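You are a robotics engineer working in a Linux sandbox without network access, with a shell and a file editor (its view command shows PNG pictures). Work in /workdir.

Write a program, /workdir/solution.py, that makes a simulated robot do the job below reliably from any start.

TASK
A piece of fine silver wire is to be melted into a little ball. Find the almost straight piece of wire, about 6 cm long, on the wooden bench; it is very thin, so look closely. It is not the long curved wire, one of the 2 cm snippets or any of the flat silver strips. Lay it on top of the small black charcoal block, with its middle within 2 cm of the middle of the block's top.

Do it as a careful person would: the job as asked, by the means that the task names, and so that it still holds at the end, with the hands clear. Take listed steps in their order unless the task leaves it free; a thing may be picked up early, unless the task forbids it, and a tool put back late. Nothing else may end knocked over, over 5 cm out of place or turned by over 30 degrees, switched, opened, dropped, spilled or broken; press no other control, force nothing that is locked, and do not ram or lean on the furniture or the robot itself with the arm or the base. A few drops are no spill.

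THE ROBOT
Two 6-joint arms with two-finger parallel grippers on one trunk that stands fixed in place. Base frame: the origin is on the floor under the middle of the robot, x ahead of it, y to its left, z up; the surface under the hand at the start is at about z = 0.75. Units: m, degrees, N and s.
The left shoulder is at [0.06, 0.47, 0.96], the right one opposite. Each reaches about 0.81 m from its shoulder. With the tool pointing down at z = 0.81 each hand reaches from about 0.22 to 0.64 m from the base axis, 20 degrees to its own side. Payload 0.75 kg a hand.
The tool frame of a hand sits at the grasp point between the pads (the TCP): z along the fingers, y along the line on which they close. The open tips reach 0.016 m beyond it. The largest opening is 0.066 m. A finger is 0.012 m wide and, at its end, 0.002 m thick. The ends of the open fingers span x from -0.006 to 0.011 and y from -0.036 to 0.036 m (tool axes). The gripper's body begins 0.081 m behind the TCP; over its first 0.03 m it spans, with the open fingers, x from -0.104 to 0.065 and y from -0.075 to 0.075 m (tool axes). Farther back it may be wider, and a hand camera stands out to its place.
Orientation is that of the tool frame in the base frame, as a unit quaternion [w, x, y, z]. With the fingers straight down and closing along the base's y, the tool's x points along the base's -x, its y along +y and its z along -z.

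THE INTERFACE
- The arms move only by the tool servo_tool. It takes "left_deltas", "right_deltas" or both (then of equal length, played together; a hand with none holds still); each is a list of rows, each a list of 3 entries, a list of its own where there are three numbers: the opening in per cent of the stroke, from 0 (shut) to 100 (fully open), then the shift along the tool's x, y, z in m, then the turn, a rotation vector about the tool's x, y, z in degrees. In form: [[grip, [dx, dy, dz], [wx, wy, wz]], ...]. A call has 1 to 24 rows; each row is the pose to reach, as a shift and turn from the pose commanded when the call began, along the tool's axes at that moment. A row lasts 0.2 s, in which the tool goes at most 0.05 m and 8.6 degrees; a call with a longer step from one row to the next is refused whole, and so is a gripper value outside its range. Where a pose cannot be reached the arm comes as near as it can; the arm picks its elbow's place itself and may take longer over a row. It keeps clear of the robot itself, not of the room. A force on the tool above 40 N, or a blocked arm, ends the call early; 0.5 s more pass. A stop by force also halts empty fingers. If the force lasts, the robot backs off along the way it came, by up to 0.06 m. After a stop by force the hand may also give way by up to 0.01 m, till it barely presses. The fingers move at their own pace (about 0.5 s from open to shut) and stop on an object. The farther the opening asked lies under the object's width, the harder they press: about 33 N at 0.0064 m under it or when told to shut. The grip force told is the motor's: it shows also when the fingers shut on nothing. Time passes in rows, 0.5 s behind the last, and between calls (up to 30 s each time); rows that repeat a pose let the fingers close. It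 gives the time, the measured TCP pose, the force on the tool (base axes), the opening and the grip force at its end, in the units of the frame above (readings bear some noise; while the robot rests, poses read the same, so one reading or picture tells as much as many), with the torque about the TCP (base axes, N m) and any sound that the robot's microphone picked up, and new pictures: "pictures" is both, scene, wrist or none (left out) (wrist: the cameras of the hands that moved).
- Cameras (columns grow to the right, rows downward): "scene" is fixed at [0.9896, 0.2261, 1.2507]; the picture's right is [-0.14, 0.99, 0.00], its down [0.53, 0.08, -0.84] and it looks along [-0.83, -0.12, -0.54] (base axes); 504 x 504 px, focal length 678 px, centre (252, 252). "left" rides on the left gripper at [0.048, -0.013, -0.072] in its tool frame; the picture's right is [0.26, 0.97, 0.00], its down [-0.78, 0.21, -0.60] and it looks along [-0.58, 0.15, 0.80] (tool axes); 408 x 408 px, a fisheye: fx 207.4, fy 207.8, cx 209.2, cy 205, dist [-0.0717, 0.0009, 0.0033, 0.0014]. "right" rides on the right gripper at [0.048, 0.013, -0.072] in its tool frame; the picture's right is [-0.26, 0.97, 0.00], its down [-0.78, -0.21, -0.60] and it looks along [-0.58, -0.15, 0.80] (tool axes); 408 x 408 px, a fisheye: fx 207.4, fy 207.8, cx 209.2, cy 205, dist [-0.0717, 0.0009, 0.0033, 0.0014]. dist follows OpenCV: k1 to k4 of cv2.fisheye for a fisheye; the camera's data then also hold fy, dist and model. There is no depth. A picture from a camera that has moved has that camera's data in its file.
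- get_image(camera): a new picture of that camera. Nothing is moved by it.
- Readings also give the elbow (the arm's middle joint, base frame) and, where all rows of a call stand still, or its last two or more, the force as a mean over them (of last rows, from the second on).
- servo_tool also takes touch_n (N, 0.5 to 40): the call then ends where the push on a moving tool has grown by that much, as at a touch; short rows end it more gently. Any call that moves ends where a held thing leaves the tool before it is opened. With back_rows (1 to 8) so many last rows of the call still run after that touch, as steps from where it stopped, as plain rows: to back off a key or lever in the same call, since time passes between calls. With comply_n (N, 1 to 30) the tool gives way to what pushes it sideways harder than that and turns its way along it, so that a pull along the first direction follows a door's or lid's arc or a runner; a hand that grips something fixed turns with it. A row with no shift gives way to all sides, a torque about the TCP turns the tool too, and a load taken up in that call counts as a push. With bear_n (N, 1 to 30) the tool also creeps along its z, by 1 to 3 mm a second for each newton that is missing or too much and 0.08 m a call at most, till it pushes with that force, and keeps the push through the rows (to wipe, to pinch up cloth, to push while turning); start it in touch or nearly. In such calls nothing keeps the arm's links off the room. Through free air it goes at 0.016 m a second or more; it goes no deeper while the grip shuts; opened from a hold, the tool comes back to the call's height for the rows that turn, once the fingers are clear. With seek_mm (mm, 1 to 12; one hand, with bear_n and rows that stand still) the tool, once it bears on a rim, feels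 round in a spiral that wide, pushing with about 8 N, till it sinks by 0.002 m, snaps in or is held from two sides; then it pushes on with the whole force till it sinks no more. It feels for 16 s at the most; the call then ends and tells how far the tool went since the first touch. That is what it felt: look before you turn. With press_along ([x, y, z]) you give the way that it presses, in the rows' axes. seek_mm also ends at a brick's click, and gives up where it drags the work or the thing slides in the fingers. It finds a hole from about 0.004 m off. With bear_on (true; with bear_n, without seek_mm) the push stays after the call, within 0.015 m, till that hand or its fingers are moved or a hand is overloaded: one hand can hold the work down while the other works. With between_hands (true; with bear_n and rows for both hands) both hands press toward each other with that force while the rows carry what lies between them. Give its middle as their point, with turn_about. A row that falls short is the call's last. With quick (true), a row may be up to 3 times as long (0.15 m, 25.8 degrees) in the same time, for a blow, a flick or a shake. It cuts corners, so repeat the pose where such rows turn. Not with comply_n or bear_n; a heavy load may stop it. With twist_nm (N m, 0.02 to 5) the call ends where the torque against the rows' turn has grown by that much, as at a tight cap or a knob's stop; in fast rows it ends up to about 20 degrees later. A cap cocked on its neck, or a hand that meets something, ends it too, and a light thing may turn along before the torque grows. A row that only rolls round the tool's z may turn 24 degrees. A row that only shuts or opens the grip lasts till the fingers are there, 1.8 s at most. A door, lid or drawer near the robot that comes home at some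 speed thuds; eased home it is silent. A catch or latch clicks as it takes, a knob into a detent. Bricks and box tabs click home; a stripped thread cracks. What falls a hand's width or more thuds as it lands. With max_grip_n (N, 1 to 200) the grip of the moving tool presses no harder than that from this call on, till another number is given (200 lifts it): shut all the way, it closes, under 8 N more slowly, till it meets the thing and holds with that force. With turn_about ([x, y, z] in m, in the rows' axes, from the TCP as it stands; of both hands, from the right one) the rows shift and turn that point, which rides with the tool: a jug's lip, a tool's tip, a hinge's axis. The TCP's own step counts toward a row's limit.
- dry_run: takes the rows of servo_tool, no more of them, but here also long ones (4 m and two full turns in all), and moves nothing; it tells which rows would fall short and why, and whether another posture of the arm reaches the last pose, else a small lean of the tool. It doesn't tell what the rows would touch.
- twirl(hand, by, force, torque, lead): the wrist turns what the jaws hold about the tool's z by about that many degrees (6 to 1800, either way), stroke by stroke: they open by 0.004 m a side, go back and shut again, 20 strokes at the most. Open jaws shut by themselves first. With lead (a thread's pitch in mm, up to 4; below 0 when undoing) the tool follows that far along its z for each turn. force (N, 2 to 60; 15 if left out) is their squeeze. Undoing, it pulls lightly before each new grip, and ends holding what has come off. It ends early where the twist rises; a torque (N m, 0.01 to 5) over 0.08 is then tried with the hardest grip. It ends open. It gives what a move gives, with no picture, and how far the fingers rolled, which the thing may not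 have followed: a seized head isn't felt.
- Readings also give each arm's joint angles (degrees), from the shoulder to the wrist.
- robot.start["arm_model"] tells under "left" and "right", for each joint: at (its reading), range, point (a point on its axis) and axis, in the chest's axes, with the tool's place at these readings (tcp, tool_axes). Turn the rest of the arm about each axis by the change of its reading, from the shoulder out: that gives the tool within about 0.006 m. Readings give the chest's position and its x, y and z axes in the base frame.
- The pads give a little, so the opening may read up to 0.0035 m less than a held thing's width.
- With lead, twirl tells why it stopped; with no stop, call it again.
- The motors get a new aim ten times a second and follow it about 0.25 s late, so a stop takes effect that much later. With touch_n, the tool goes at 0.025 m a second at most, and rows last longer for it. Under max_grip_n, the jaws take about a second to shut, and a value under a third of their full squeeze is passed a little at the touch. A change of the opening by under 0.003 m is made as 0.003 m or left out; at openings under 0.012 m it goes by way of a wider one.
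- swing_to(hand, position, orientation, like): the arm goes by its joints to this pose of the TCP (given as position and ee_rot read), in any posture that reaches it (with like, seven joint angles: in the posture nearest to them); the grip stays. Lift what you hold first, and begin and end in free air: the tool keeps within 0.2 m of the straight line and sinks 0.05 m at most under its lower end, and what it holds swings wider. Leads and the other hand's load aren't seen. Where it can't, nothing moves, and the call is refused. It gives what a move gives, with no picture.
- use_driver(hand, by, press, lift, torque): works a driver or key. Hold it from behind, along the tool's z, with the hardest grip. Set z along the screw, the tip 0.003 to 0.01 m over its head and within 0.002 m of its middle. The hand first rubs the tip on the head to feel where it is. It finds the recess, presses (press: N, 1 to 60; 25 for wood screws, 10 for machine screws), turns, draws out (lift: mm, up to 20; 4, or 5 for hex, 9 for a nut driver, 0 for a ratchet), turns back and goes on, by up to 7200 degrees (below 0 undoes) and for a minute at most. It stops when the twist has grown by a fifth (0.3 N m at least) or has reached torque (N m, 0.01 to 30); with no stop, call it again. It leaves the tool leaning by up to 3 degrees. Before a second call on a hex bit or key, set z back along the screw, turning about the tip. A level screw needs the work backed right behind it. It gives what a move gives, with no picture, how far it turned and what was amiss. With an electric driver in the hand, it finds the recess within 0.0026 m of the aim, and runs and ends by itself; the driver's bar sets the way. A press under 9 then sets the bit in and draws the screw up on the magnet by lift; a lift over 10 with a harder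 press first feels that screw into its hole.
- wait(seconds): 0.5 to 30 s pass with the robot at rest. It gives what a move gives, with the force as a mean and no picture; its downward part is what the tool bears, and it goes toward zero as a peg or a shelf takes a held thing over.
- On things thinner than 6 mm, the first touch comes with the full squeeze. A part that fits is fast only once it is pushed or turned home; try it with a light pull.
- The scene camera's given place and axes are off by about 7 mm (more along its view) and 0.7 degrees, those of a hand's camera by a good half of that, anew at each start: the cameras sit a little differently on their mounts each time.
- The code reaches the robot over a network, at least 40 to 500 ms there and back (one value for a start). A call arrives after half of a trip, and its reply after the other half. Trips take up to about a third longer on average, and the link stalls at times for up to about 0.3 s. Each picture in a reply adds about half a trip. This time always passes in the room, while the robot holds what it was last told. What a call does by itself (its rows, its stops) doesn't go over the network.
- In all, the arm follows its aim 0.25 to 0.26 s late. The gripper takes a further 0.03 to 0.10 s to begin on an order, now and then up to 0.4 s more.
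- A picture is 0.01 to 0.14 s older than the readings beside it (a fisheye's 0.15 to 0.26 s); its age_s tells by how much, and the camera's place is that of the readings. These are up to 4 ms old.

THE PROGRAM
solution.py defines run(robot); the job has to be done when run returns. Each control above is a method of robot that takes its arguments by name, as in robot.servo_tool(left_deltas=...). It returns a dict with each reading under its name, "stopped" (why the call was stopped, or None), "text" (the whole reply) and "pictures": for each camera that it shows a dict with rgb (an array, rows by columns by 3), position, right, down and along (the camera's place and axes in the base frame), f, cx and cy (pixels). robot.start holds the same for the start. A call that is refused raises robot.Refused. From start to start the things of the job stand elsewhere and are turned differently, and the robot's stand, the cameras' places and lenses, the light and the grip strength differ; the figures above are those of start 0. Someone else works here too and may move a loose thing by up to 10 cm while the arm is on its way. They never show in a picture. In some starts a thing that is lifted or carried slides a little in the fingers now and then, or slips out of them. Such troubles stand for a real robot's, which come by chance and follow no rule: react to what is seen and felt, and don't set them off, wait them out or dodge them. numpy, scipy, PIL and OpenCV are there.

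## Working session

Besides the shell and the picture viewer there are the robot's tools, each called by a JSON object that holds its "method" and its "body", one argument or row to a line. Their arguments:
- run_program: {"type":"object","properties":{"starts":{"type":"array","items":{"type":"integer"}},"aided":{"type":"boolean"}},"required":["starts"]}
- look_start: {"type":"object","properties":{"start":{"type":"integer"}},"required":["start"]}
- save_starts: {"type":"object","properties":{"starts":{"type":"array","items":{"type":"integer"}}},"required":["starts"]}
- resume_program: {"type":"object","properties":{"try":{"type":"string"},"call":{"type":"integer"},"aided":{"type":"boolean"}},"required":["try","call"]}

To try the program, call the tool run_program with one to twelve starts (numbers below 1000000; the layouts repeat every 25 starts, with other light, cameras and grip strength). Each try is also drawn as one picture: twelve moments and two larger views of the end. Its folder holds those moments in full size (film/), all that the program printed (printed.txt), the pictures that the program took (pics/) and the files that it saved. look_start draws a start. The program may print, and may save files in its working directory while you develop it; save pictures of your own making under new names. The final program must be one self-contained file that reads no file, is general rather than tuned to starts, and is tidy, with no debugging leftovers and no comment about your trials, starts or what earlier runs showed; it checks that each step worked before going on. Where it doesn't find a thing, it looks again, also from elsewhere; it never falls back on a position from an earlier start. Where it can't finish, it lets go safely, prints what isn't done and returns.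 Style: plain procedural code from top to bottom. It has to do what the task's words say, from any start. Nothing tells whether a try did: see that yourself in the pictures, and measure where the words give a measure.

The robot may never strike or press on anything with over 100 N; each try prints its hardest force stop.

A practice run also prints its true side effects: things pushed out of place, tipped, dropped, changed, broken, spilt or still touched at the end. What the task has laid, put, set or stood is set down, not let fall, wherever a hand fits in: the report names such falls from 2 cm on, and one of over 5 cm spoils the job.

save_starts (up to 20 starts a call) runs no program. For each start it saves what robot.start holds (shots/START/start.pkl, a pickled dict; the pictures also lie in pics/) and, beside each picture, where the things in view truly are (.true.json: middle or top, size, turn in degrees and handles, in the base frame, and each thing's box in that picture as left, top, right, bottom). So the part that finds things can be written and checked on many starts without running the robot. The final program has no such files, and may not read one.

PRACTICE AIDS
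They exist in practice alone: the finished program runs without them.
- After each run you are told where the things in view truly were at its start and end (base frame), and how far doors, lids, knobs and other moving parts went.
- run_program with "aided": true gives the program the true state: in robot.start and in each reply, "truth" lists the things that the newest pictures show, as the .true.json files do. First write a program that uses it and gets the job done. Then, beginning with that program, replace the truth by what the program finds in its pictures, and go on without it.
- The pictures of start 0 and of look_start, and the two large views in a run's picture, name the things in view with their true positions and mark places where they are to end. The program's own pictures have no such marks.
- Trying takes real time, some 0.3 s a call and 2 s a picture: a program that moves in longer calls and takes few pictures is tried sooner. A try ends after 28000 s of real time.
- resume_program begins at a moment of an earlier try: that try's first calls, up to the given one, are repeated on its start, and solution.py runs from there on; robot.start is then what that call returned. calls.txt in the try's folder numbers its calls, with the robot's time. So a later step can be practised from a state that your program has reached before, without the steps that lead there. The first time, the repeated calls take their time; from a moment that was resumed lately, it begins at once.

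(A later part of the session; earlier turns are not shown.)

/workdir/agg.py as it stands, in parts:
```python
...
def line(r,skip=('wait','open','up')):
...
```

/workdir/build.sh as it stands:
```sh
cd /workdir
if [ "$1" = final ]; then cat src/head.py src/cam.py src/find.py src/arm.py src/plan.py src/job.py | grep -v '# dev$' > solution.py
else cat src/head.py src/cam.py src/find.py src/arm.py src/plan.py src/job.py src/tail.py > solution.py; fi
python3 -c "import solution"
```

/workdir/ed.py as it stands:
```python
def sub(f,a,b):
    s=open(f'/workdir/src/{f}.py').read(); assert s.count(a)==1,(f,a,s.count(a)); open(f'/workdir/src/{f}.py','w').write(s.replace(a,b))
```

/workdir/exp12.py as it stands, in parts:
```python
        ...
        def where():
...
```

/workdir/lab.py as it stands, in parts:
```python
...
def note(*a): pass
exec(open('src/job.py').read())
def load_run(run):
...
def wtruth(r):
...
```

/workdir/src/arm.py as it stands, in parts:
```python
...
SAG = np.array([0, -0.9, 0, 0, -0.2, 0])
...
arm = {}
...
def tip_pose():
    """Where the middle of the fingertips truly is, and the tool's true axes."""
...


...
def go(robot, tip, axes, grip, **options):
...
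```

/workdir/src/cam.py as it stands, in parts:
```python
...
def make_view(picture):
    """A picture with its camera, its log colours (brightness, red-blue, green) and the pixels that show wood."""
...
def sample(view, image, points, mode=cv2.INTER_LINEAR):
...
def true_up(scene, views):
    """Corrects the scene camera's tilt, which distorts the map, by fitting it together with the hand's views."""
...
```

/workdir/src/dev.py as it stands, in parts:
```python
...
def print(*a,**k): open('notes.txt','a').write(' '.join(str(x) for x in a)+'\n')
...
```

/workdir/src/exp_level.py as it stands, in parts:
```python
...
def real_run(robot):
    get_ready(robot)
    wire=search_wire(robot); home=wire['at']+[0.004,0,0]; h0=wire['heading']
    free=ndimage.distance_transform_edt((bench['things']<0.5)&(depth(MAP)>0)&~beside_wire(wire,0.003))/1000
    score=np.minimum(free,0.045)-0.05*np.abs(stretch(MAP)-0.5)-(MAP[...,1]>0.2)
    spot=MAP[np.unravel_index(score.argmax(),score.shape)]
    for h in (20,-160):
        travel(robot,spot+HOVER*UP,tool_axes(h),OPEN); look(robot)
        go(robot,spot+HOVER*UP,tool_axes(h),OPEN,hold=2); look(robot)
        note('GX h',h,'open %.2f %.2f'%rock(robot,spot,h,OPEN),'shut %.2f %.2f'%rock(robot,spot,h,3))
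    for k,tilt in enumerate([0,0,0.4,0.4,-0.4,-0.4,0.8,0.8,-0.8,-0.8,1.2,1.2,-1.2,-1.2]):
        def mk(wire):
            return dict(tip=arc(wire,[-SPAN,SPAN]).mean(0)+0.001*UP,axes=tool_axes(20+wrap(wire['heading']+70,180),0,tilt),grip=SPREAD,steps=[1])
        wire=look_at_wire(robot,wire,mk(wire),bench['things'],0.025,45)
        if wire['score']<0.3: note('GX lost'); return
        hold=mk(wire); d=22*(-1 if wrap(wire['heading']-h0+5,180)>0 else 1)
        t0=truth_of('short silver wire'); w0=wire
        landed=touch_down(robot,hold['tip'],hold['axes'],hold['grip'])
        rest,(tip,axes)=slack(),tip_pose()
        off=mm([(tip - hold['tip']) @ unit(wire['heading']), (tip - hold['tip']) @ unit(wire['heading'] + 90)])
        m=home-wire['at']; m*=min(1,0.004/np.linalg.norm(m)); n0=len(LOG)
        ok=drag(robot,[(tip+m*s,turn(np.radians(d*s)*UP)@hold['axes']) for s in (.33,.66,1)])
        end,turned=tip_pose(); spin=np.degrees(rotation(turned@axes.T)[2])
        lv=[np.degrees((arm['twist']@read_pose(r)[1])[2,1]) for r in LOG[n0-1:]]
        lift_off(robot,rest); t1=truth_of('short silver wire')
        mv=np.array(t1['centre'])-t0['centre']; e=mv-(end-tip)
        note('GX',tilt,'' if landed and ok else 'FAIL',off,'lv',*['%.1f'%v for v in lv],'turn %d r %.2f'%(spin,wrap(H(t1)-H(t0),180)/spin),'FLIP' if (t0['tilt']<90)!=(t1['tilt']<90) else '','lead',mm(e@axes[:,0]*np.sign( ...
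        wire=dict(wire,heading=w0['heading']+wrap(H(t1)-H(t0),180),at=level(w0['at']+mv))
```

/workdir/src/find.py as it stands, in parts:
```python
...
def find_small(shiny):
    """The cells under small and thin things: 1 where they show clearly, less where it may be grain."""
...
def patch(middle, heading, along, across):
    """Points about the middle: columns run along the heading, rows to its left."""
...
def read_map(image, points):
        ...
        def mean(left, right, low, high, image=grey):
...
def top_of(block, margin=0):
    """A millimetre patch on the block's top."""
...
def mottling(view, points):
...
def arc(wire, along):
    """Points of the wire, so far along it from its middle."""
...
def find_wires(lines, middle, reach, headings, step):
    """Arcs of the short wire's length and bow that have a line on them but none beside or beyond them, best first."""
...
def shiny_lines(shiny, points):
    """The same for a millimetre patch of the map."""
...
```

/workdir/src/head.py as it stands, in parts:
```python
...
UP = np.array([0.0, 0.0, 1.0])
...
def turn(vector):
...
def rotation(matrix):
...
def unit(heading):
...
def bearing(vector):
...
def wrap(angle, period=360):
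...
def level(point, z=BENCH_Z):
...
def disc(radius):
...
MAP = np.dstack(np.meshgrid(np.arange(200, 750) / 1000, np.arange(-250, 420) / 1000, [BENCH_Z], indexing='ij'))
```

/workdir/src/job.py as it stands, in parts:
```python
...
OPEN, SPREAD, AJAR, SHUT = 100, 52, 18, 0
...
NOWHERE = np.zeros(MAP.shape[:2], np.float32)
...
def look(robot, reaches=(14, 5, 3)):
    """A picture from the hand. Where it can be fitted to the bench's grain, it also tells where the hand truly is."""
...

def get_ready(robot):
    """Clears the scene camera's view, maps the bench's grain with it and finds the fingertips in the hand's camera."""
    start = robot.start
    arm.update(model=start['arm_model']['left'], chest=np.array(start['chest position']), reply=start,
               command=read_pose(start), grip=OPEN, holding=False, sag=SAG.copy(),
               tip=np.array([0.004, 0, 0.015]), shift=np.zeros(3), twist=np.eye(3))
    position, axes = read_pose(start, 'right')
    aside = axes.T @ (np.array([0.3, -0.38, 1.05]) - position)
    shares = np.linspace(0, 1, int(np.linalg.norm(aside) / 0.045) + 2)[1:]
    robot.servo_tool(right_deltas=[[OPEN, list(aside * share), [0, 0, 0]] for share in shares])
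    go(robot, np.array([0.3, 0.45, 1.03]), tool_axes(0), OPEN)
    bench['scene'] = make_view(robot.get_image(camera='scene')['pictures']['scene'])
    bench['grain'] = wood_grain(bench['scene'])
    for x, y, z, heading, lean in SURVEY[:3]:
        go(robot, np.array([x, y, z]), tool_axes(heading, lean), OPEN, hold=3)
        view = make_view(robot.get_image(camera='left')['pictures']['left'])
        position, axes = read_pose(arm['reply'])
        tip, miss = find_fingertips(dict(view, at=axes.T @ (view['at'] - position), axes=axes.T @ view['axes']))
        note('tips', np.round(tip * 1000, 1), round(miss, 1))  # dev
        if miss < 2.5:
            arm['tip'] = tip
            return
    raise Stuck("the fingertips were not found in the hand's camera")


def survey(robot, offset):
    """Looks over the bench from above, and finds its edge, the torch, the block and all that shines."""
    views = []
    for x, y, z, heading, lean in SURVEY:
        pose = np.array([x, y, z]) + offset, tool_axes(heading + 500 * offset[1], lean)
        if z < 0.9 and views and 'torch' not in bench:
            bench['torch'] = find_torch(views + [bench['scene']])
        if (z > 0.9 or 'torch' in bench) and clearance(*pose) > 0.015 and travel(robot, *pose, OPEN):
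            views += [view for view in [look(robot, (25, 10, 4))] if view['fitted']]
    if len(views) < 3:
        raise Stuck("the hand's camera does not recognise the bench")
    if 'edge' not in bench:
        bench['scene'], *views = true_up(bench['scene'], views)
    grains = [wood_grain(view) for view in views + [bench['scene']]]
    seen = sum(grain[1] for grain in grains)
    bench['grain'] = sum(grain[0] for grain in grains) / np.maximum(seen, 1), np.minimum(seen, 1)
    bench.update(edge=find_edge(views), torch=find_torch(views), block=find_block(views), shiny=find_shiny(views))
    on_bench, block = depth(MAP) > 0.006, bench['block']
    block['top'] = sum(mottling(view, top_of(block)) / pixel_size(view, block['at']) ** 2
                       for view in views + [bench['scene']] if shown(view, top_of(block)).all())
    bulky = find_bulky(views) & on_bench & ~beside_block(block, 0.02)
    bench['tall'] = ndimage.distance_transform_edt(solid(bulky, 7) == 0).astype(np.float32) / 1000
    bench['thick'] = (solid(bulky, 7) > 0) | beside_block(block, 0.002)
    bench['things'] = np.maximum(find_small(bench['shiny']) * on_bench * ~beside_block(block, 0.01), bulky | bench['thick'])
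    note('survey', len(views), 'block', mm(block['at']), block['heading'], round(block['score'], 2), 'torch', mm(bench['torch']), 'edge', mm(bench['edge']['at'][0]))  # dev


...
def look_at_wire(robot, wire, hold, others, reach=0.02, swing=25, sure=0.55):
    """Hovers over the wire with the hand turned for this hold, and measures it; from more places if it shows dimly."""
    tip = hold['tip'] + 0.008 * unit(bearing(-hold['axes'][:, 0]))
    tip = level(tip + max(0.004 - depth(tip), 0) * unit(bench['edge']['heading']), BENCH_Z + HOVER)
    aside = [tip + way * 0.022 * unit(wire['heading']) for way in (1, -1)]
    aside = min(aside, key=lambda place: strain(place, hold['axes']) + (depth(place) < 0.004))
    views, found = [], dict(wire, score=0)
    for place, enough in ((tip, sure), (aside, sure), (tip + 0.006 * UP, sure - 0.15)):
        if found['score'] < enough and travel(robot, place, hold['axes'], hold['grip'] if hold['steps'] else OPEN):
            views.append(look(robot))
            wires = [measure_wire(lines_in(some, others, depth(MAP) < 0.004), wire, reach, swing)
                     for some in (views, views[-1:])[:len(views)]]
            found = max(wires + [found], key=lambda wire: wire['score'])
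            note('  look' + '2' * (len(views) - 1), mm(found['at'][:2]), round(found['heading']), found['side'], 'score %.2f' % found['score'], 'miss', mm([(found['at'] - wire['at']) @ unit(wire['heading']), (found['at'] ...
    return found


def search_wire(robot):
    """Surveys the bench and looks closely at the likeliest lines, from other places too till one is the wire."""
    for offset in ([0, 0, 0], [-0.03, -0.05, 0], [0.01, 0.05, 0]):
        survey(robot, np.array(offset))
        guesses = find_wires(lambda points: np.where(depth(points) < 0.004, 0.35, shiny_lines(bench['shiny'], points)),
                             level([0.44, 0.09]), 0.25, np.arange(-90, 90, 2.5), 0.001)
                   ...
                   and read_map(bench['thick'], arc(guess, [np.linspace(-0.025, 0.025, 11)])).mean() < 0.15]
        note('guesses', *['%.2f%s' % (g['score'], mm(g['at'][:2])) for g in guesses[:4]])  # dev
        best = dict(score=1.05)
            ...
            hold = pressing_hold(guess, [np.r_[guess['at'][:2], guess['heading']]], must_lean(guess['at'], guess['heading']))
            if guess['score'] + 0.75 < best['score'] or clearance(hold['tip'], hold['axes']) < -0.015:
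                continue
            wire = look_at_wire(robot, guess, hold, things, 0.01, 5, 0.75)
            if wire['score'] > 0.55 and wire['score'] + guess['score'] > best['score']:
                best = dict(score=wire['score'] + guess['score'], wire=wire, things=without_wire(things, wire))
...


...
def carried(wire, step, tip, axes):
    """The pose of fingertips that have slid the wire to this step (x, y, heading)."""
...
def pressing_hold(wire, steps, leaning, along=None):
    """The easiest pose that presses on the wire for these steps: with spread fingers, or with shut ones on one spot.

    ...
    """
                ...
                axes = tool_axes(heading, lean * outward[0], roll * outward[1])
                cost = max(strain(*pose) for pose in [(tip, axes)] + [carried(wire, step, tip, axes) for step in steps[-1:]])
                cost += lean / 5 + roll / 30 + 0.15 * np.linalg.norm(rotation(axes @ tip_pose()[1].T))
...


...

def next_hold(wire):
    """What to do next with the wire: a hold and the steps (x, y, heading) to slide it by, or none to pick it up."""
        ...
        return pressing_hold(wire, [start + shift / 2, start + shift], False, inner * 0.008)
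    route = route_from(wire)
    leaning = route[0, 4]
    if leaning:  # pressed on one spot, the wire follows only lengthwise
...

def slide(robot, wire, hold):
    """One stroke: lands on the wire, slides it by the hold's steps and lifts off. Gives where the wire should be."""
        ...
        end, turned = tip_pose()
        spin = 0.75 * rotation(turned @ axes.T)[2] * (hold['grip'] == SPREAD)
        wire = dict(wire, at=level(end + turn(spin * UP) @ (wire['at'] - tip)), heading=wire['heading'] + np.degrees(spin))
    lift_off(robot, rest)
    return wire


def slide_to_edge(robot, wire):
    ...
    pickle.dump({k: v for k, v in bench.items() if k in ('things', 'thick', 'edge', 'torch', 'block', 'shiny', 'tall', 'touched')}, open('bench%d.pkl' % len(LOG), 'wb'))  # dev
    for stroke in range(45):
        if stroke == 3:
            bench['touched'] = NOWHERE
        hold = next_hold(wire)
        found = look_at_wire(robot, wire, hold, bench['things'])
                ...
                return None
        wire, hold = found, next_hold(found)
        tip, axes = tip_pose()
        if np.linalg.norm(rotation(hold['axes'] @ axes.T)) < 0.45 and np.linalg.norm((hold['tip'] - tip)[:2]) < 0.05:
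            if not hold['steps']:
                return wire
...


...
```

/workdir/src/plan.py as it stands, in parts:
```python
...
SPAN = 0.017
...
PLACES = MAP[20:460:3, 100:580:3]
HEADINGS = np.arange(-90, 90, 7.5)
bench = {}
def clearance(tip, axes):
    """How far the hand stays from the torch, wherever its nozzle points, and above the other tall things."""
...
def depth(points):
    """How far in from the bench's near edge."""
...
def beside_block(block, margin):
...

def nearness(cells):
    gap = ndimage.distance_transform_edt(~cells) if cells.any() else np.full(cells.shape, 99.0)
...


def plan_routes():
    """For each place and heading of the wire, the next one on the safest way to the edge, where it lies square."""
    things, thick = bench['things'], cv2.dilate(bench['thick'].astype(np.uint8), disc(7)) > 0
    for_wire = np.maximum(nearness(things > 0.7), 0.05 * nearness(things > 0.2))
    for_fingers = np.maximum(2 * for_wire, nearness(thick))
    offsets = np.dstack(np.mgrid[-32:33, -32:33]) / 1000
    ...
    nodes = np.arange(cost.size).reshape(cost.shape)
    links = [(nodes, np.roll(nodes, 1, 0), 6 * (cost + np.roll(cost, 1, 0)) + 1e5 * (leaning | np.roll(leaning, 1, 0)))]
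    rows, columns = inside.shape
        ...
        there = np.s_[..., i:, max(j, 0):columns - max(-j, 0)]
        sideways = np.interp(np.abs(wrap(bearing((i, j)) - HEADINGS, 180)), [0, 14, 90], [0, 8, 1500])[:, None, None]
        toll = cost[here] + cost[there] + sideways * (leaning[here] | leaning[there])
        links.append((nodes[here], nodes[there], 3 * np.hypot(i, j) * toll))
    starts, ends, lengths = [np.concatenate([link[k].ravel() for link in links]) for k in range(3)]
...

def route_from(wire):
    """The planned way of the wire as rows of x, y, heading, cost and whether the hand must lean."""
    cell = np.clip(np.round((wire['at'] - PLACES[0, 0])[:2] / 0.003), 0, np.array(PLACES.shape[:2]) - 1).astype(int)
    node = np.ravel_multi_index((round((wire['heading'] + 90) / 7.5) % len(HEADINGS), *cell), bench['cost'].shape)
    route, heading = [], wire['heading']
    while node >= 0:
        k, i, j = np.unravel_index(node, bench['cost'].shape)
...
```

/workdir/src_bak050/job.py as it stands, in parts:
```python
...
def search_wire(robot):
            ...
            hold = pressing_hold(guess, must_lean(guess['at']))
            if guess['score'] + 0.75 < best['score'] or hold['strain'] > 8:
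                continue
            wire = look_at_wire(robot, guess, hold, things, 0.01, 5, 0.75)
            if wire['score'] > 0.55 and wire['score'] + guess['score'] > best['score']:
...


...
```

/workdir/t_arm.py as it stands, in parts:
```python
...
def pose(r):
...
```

```bash
cd /workdir; cp -r src src_bak059; cat > p1.py <<'EOF'
from ed import sub
# planner: car-like
sub('plan', """    links = [(nodes, np.roll(nodes, 1, 0), 6 * (cost""", """    links = [(nodes, np.roll(nodes, 1, 0), 12 * (cost""")
sub('plan', """        sideways = np.interp(np.abs(wrap(bearing((i, j)) - HEADINGS, 180)), [0, 14, 90], [0, 8, 1500])[:, None, None]
        toll = cost[here] + cost[there] + sideways * (leaning[here] | leaning[there])
""", """        sideways = np.interp(np.abs(wrap(bearing((i, j)) - HEADINGS, 180)), [0, 14, 90], [0, 0.2, 6])[:, None, None]
        toll = (cost[here] + cost[there]) * (1 + sideways) + 100 * sideways * (leaning[here] | leaning[there])
""")
sub('plan', '''    """For each place and heading of the wire, the next one on the safest way to the edge, where it lies square."""''',
'''    """For each place and heading of the wire, the next one on the safest way to the edge, where it lies square.

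    The wire follows the fingertips best lengthwise, so turns and sideways moves cost more.
    """''')
sub('plan', '''def route_from(wire):
    """The planned way of the wire as rows of x, y, heading, cost and whether the hand must lean."""
    cell = np.clip(np.round((wire['at'] - PLACES[0, 0])[:2] / 0.003), 0, np.array(PLACES.shape[:2]) - 1).astype(int)
    node = np.ravel_multi_index((round((wire['heading'] + 90) / 7.5) % len(HEADINGS), *cell), bench['cost'].shape)
    route, heading = [], wire['heading']
''', '''def node_at(step):
    """The node of the plan that is nearest to this x, y and heading."""
    cell = np.round(np.r_[(step[2] + 90) / 7.5, (step[:2] - PLACES[0, 0, :2]) / 0.003]).astype(int)
    return np.ravel_multi_index(cell, bench['cost'].shape, mode=('wrap', 'clip', 'clip'))


def route_from(start):
    """The planned way of the wire as rows of x, y, heading, cost and whether the hand must lean."""
    route, node, heading = [], node_at(start), start[2]
''')
sub('job', """[carried(wire, step, tip, axes) for step in steps[-1:]])""", """[carried(wire, step, tip, axes) for step in steps])""")
old=open('src/job.py').read()
a=old.index("    route = route_from(wire)\n"); b=old.index("def slide(robot, wire, hold):")
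new='''    return pressing_hold(wire, *next_steps(start))


'''
old=old[:a]+new+old[b:]
open('src/job.py','w').write(old)
sub('job', '''def next_hold(wire):''', '''def shuffled(start, end, legs):
    """Steps to the end that also go to and fro lengthwise, where there is most room: a wire that slides turns easily."""
    def steps(offsets):
        travelled = np.cumsum(np.abs(np.diff(np.r_[0, offsets])))
        way = start + (travelled / travelled[-1])[:, None] * (end - start)
        return [step + offset * unit(step[2]) for step, offset in zip(way, offsets)]

    def risk(way):
        return sum(bench['cost'].flat[node_at(step)] for first, last in zip([start] + way, way) for step in np.linspace(first, last, 4))

    return min((steps(np.r_[np.resize([far, far - 0.02 * np.sign(far)], legs), 0])
                for far in (0.01, -0.01, 0.014, -0.014, 0.018, -0.018)), key=risk)


def next_steps(start):
    """As much of the route as one stroke should do, and whether the hand must lean for it."""
    route = route_from(start)
    leaning = route[0, 4]
    if leaning:  # pressed on one spot, the wire follows only lengthwise
        across = unit(start[2] + 90)
        drift = (route[:, :3] - start) @ across
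        route[:, :2] -= (drift - np.clip(drift, -0.003, 0.003))[:, None] * across[:2]
        route[:, 2] = start[2]
    moves = route[:, :3] - start
    gone = np.cumsum(np.hypot(*np.diff(route[:, :2], axis=0, prepend=route[:1, :2]).T) * np.interp(route[:, 3], [3, 10], [1, 1.6]))
    aside = np.abs([move @ unit(start[2] + move[2] / 2 + 90) for move in moves]) + SPAN * np.radians(np.abs(moves[:, 2]))
    allowed = 0.003 / np.clip(1 - arm['follow'], 0.3, 0.5)  # a wire that slips out from under a fingertip shoots away
    last = max(np.searchsorted(np.maximum.accumulate(np.maximum(gone / 0.045, aside / allowed)), 1) - 1, 2)
    switches = np.flatnonzero(route[:, 4] != leaning)
    if len(switches):
        last = min(last, switches[0] + 2)
        if leaning:  # a little farther than needed, since such strokes fall short
            route[last, :2] += 0.005 * unit(start[2])[:2] * np.sign(moves[last] @ unit(start[2]))
    length = np.hypot(*moves[last, :2])
    if not leaning and aside[last] > 0.002 + 0.2 * length:
        return shuffled(start, route[last, :3], 2 + (aside[last] > 0.005)), False
    count = int(length / 0.013) + 1
    return [route[round(last * (k + 1) / count), :3] for k in range(count)], leaning


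def next_hold(wire):''')
sub('job', """        spin = 0.75 * rotation(turned @ axes.T)[2] * (hold['grip'] == SPREAD)
        wire = dict(wire, at=level(end + turn(spin * UP) @ (wire['at'] - tip)), heading=wire['heading'] + np.degrees(spin))
""", """        spin = np.degrees(rotation(turned @ axes.T)[2]) * (hold['grip'] == SPREAD)
        wire = dict(wire, at=level(end + turn(np.radians(spin) * UP) @ (wire['at'] - tip)),
                    heading=wire['heading'] + arm['follow'] * spin, spin=spin)
""")
sub('job', """    for stroke in range(45):
        if stroke == 3:
            bench['touched'] = NOWHERE
""", """    for stroke in range(70):
        if stroke == 3:
            bench['touched'] = NOWHERE
        if block_has_moved(robot):
            return None
""")
sub('job', """        wire, hold = found, next_hold(found)
        tip, axes = tip_pose()
        if np.linalg.norm(rotation(hold['axes'] @ axes.T)) < 0.45 and np.linalg.norm((hold['tip'] - tip)[:2]) < 0.05:
""", """        if abs(wire.get('spin', 0)) > 10:
            arm['follow'] = np.clip(arm['follow'] + 0.4 * (found['heading'] - wire['heading']) / wire['spin'], 0.3, 1)
        wire, hold = found, next_hold(found)
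        tip, axes = tip_pose()
        change = np.abs(rotation(hold['axes'] @ axes.T))
        if (change < [0.16, 0.16, 0.45]).all() and np.linalg.norm((hold['tip'] - tip)[:2]) < 0.05:
""")
sub('job', """holding=False, sag=SAG.copy(),""", """holding=False, sag=SAG.copy(), follow=0.6,""")
sub('job', '''def get_ready(robot):''', '''def overview(robot):
    """A new picture from the scene camera, with its corrected pose."""
    view = make_view(robot.get_image(camera='scene')['pictures']['scene'])
    return dict(view, at=bench['scene']['at'], axes=bench['scene']['axes'])


def block_has_moved(robot):
    view = overview(robot)
    note('  bare %.2f' % sample(view, view['wood'], top_of(bench['block'])).mean())  # dev
    return sample(view, view['wood'], top_of(bench['block'])).mean() > 0.3


def get_ready(robot):''')
sub('job', """    if 'edge' not in bench:
        bench['scene'], *views = true_up(bench['scene'], views)
""", """    if 'edge' in bench:
        bench['scene'] = overview(robot)
    else:
        bench['scene'], *views = true_up(bench['scene'], views)
""")
sub('job', """            views.append(look(robot))
            wires = [measure""", """            views.append(look(robot))
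            if np.linalg.norm(tip_pose()[0] - place) > 0.009 and go(robot, place, hold['axes'], arm['grip'], hold=2):
                views[-1] = look(robot)
            wires = [measure""")
sub('job', """        note('guesses', *[""", """        guesses = sorted((dict(guess, score=guess['score'] - attachment(guess)) for guess in guesses), key=lambda guess: -guess['score'])
        note('guesses', *[""")
sub('job', """            if guess['score'] + 0.75 < best['score'] or clearance(hold['tip'], hold['axes']) < -0.015:
                continue
""", """            if guess['score'] + 0.75 < best['score'] or hold['strain'] > 8:
                continue
""")
sub('job', """if wire['score'] > 0.55 and wire""", """if wire['score'] > 0.35 and wire""")
sub('plan', '''def nearness(cells):''', '''def attachment(wire):
    """How much a line seems part of something else: it goes on at both ends, or runs into a handle."""
    things = (bench['things'] > 0.7).astype(np.uint8)
    beyond = arc(wire, np.outer([1, -1], np.arange(0.033, 0.046, 0.001)))
    thin, wide = (read_map(image, beyond).mean(1) for image in (cv2.dilate(things, disc(1)), cv2.morphologyEx(things, cv2.MORPH_OPEN, disc(3))))
    return 0.6 * max(thin.min() - 0.5, 0) + 0.2 * wide.max()


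def nearness(cells):''')
EOF
python3 p1.py; sh build.sh; cat > t20.py <<'EOF'
exec(open('lab.py').read())
rng=np.random.default_rng(0)
def sim(run,follow,show=False):
    L=load_run(run); arm['reply']=L[45]; bench['touched']=NOWHERE; arm['follow']=follow
    ls=open(f'runs/{run}/notes.txt').read().split('\n'); k=[i for i,l in enumerate(ls) if l.startswith('stroke')][0]
    m=re.match(r'\s+look\d* \[(-?\d+), (-?\d+)\] (-?\d+) (-?\d)',ls[k-1])
    w0=dict(at=level([int(m[1])/1000,int(m[2])/1000]),heading=int(m[3]),side=int(m[4])); plan_routes(); res=[]; pic=None
    for trial in range(4):
        wire=w0; n=sh=0; worst=0; tr=[]
        f=1 if trial==0 else follow; arm['follow']=f
        for n in range(70):
            h=next_hold(wire)
            if not h['steps']: break
            s=h['steps'][-1]; st=np.r_[wire['at'][:2],wire['heading']]; tr+=[st]+list(h['steps'])
            d=np.diff(np.array([st]+list(h['steps']))[:,:2],axis=0)@unit(wire['heading'])[:2]; sh+=d.max()>0.005 and d.min()<-0.005
            if show and trial==0: print(np.round(st*[1000,1000,1]).astype(int),h['grip'],'%.1f'%h['strain'],*[np.round(x*[1000,1000,1]).astype(int).tolist() for x in h['steps']])
            mv=s-st; a=unit(st[2]+mv[2]/2); lat=unit(st[2]+mv[2]/2+90); r=f+(rng.normal()*0.2 if trial else 0)
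            wire=dict(wire,at=level(st)+a*(mv@a)*(0.9 if trial else 1)+lat*(mv@lat)*r+level(rng.normal(size=2)*0.0025*(trial>0),0),heading=st[2]+mv[2]*r)
        res.append('%d(%d)'%(n,sh))
        if trial==0:
            im=(np.dstack([bench['things'],bench['things'],np.maximum(bench['thick'],0)])*255).astype('u1').copy()
            px=lambda p:(int(round((p[1]+.25)*1000)),int(round((p[0]-.2)*1000)))
            for x,y,hh in tr:
                p=level([x,y]); cv2.line(im,px(p-.029*unit(hh)),px(p+.029*unit(hh)),(0,200,0),1)
            pic=im[30:400,150:530][::-1,::-1]
    print(run,res,flush=True); return pic
runs=sys.argv[1:]
pics=[sim(r,0.5,len(runs)==1) for r in runs]
pics+=[pics[0]*0]*(-len(pics)%4)
cv2.imwrite('o.png',np.vstack([np.hstack(pics[i:i+4]) for i in range(0,len(pics),4)])[...,::-1])
EOF
timeout 570 python3 t20.py 052_start58 051_start0 051_start11 051_start31 051_start37 052_start30 052_start35 052_start9
```

```text
Traceback (most recent call last):
  File "/workdir/t20.py", line 28, in <module>
    pics=[sim(r,0.5,len(runs)==1) for r in runs]
          ~~~^^^^^^^^^^^^^^^^^^^^
  File "/workdir/t20.py", line 12, in sim
    h=next_hold(wire)
  File "<string>", line 272, in next_hold
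  File "<string>", line 199, in pressing_hold
  File "<string>", line 60, in tip_pose
  File "<string>", line 14, in read_pose
KeyError: 'left_ee_rot'
```

View /workdir/o.png

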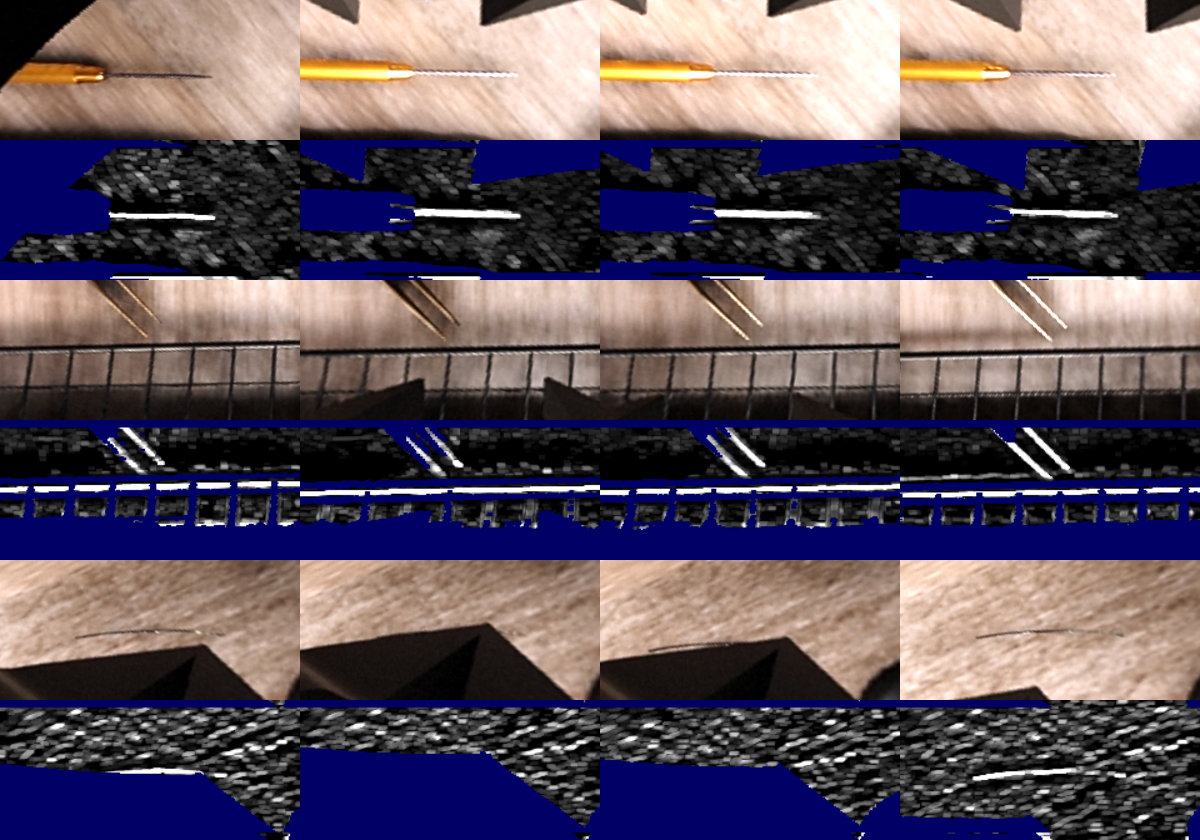

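```bash
cd /workdir; sed -i "s/arm\['reply'\]=L\[45\]; bench/arm['reply']=L[0]; bench/" t20.py; timeout 570 python3 t20.py 052_start58 051_start0 051_start11 051_start31 051_start37 052_start30 052_start35 052_start9
```

```text
052_start58 ['11(2)', '31(18)', '22(12)', '26(16)']
051_start0 ['13(5)', '41(29)', '44(30)', '41(29)']
051_start11 ['8(3)', '23(19)', '27(22)', '24(19)']
051_start31 ['9(5)', '30(23)', '37(29)', '19(12)']
051_start37 ['7(3)', '15(10)', '16(11)', '14(9)']
052_start30 ['6(2)', '13(8)', '11(6)', '15(11)']
052_start35 ['7(5)', '17(12)', '18(14)', '15(11)']
052_start9 ['11(3)', '24(15)', '23(13)', '23(13)']
```

View /workdir/o.png

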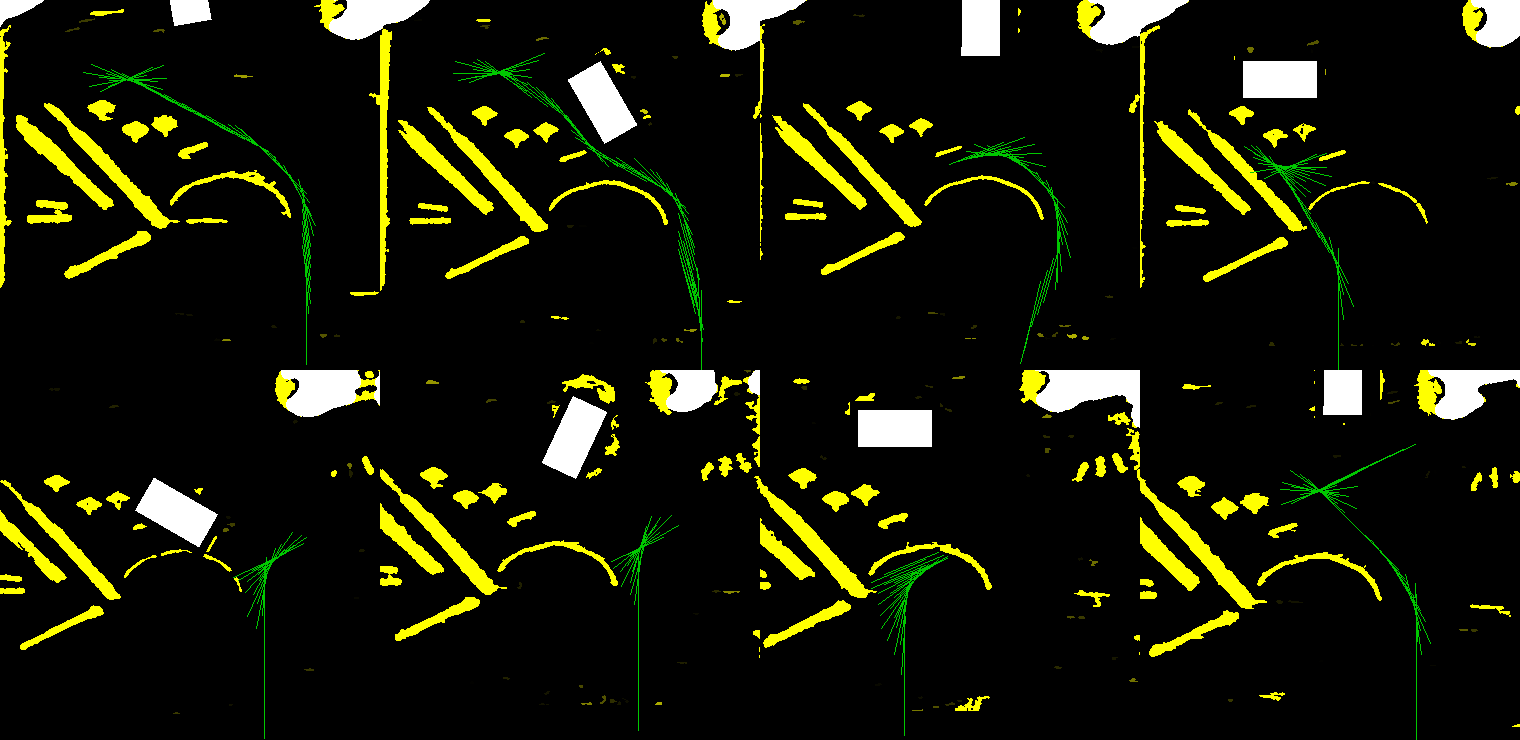

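```bash
cd /workdir; python3 - <<'EOF'
from ed import sub
sub('job',"allowed = 0.003 / np.clip(1 - arm['follow'], 0.3, 0.5)","allowed = 0.0035 / np.clip(1 - arm['follow'], 0.35, 0.5)")
EOF
cat > t21.py <<'EOF'
exec(open('lab.py').read())
for d in sorted(glob.glob('runs/0[45]*')):
    run=d[5:]
    if int(run[:3])<50 or not glob.glob(d+'/bench*.pkl'): continue
    L=load_run(run); w=[wtruth(r) for r in L if wtruth(r)]
    c=np.array(w[0]['centre'])
    sc=make_view([r for r in L[1:] if 'scene' in r.get('pictures',{})][0]['pictures']['scene']); b=bench['block']
    bare=[sample(sc,sc['wood'],top_of(dict(b,at=b['at']+s))).mean() for s in ([0,0,0],[0.03,0,0],[-0.03,0,0],[0,0.03,0],[0,-0.06,0])]
    bench['things']=np.maximum(find_small(bench['shiny'])*(depth(MAP)>0.006)*~beside_block(b,0.01),bench['things'])
    gs=find_wires(lambda p: np.where(depth(p)<0.004,0.35,shiny_lines(bench['shiny'],p)),level([0.44,0.09]),0.25,np.arange(-90,90,2.5),0.001)
    gs=[g for g in gs if depth(g['at'])>0 and read_map(bench['thick'],arc(g,[np.linspace(-0.025,0.025,11)])).mean()<0.15]
    print(run,np.round(bare,2).tolist(),*['%s%.2f-%.2f@%d,%d'%('*' if np.linalg.norm(g['at']-c)<0.02 else '',g['score'],attachment(g),*(g['at'][:2]*1000)) for g in gs[:3]],flush=True)
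EOF
timeout 550 python3 t21.py; sh build.sh
```

```text
050_start0 [0.5, 0.2800000011920929, 0.8799999952316284, 0.9599999785423279, 1.0] *0.84-0.00@534,143 0.43-0.20@481,220 0.41-0.00@485,167
050_start10 [0.6299999952316284, 0.5799999833106995, 1.0, 0.7599999904632568, 0.9200000166893005] *0.57-0.00@405,125 0.55-0.18@531,-103 0.47-0.00@419,-53
050_start11 [0.25, 0.49000000953674316, 0.5699999928474426, 0.75, 1.0] *0.95-0.00@445,64 0.50-0.00@419,-96 0.46-0.20@481,222
050_start12 [0.25999999046325684, 0.4699999988079071, 0.7900000214576721, 0.6600000262260437, 0.9200000166893005] *0.76-0.00@413,14 0.47-0.00@429,-100 0.41-0.00@306,-22
050_start8 [0.5600000023841858, 0.6000000238418579, 0.8399999737739563, 0.8999999761581421, 0.4399999976158142] *0.87-0.00@519,151 0.47-0.00@588,171 0.44-0.07@451,285
051_start0 [0.5, 0.2800000011920929, 0.8799999952316284, 0.9599999785423279, 1.0] *0.87-0.00@534,143 0.54-0.20@478,217 0.47-0.00@298,-60
051_start11 [0.25, 0.49000000953674316, 0.5699999928474426, 0.75, 1.0] *0.95-0.00@446,62 0.38-0.11@411,197 0.37-0.00@490,173
051_start31 [0.6000000238418579, 0.36000001430511475, 0.9700000286102295, 0.5400000214576721, 1.0] *0.78-0.17@431,131 0.56-0.42@514,290 0.46-0.00@416,-107
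051_start33 [0.4699999988079071, 0.36000001430511475, 0.7699999809265137, 1.0, 0.44999998807907104] *0.99-0.00@522,153 0.46-0.50@467,288 0.46-0.00@590,177
051_start37 [0.41999998688697815, 0.5, 0.9399999976158142, 0.7300000190734863, 0.9800000190734863] *0.61-0.00@403,20 0.40-0.50@392,333 0.34-0.17@469,-157
051_start8 [0.5400000214576721, 0.6100000143051147, 0.8299999833106995, 0.8799999952316284, 0.4300000071525574] *0.62-0.00@520,150 0.46-0.00@287,109 0.44-0.17@379,78
051_start9 [0.41999998688697815, 0.5799999833106995, 0.550000011920929, 0.6200000047683716, 0.8899999856948853] *0.93-0.00@512,31 0.53-0.00@582,212 0.44-0.20@474,272
052_start30 [0.5199999809265137, 0.2199999988079071, 0.9200000166893005, 0.6700000166893005, 1.0] *0.69-0.00@420,21 0.48-0.34@617,-64 0.47-0.18@486,268
052_start35 [0.23000000417232513, 0.8700000047683716, 0.7099999785423279, 0.6399999856948853, 0.6299999952316284] *0.49-0.11@405,128 0.42-0.00@624,-40 0.41-0.00@376,-44
052_start58 [0.03999999910593033, 0.25999999046325684, 0.5099999904632568, 0.9200000166893005, 0.9900000095367432] *0.85-0.00@519,153 0.46-0.50@512,292 0.45-0.00@287,109
052_start8 [0.5400000214576721, 0.6100000143051147, 0.8299999833106995, 0.8799999952316284, 0.4300000071525574] *0.83-0.00@519,151 0.46-0.00@302,-65 0.42-0.15@379,80
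052_start9 [0.41999998688697815, 0.550000011920929, 0.550000011920929, 0.5899999737739563, 0.8799999952316284] *0.69-0.00@514,28 0.42-0.00@566,198 0.41-0.00@315,211
```

```bash
cd /workdir; python3 - <<'EOF'
from ed import sub
sub('job','''    view = overview(robot)
    note('  bare %.2f' % sample(view, view['wood'], top_of(bench['block'])).mean())  # dev
    return sample(view, view['wood'], top_of(bench['block'])).mean() > 0.3
''','''    """Whether the scene camera has a free view of the block's place, but sees something else there than before."""
    view, points = overview(robot), top_of(bench['block'])
    free = sample(view, cv2.erode(view['plain'], disc(2)), points) > 0.99
    note('  block free %.2f same %.2f' % (free.mean(), np.corrcoef([mottling(some, points)[free] for some in (view, bench['scene'])])[0, 1] if free.sum() > 9 else 9))  # dev
    return free.mean() > 0.6 and np.corrcoef([mottling(some, points)[free] for some in (view, bench['scene'])])[0, 1] < 0.4
''')
EOF
cat > t22.py <<'EOF'
exec(open('lab.py').read()); ims=[]
for run in ['050_start0','050_start10','051_start11','051_start31','051_start33','051_start37','051_start9','052_start30','052_start35','052_start58','052_start8','052_start9']:
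    L=load_run(run); sc=make_view([r for r in L[1:] if 'scene' in r.get('pictures',{})][0]['pictures']['scene']); b=bench['block']; P=top_of(b)
    v0=make_view(L[0]['pictures']['scene']); free=sample(v0,cv2.erode(v0['plain'],disc(2)),P)>0.99
    print(run,'%.2f %.2f'%(free.mean(),np.corrcoef([mottling(s,P)[free] for s in (v0,sc)])[0,1]),*['%.2f'%np.corrcoef(mottling(sc,P).ravel(),mottling(sc,P+s).ravel())[0,1] for s in ([.01,0,0],[.03,0,0],[0,.03,0],[-.05,.05,0])])
    ims.append(sample(sc,sc['rgb'],patch(b['at']+0.02*UP,90,np.arange(-100,100)*0.0007,-np.arange(-70,70)*0.0007)))
cv2.imwrite('o.png',np.vstack([np.hstack(ims[:6]),np.hstack(ims[6:])])[...,::-1])
EOF
python3 t22.py; sh build.sh
```

```text
050_start0 0.60 0.99 -0.00 -0.00 -0.09 0.03
050_start10 0.69 1.00 0.07 0.11 0.34 0.13
051_start11 0.12 0.99 -0.39 -0.52 0.08 0.30
051_start31 0.69 1.00 0.13 0.45 0.07 0.05
051_start33 0.43 0.98 0.64 0.34 0.19 0.18
051_start37 0.55 1.00 -0.04 -0.00 -0.00 -0.24
051_start9 0.45 1.00 -0.06 -0.25 0.12 0.36
052_start30 0.52 1.00 0.29 0.12 0.39 -0.40
052_start35 0.17 1.00 -0.39 -0.37 0.30 0.21
052_start58 0.03 0.99 -0.27 0.20 -0.13 -0.27
052_start8 0.46 1.00 0.56 0.13 0.06 0.17
052_start9 0.46 1.00 -0.11 -0.04 0.08 -0.11
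```

```bash
cd /workdir; sed -i 's/\[0, 1\] < 0.4$/[0, 1] < 0.6/' src/job.py; grep -n '< 0.6$' src/job.py; sh build.sh
```

```text
60:    return free.mean() > 0.6 and np.corrcoef([mottling(some, points)[free] for some in (view, bench['scene'])])[0, 1] < 0.6
```

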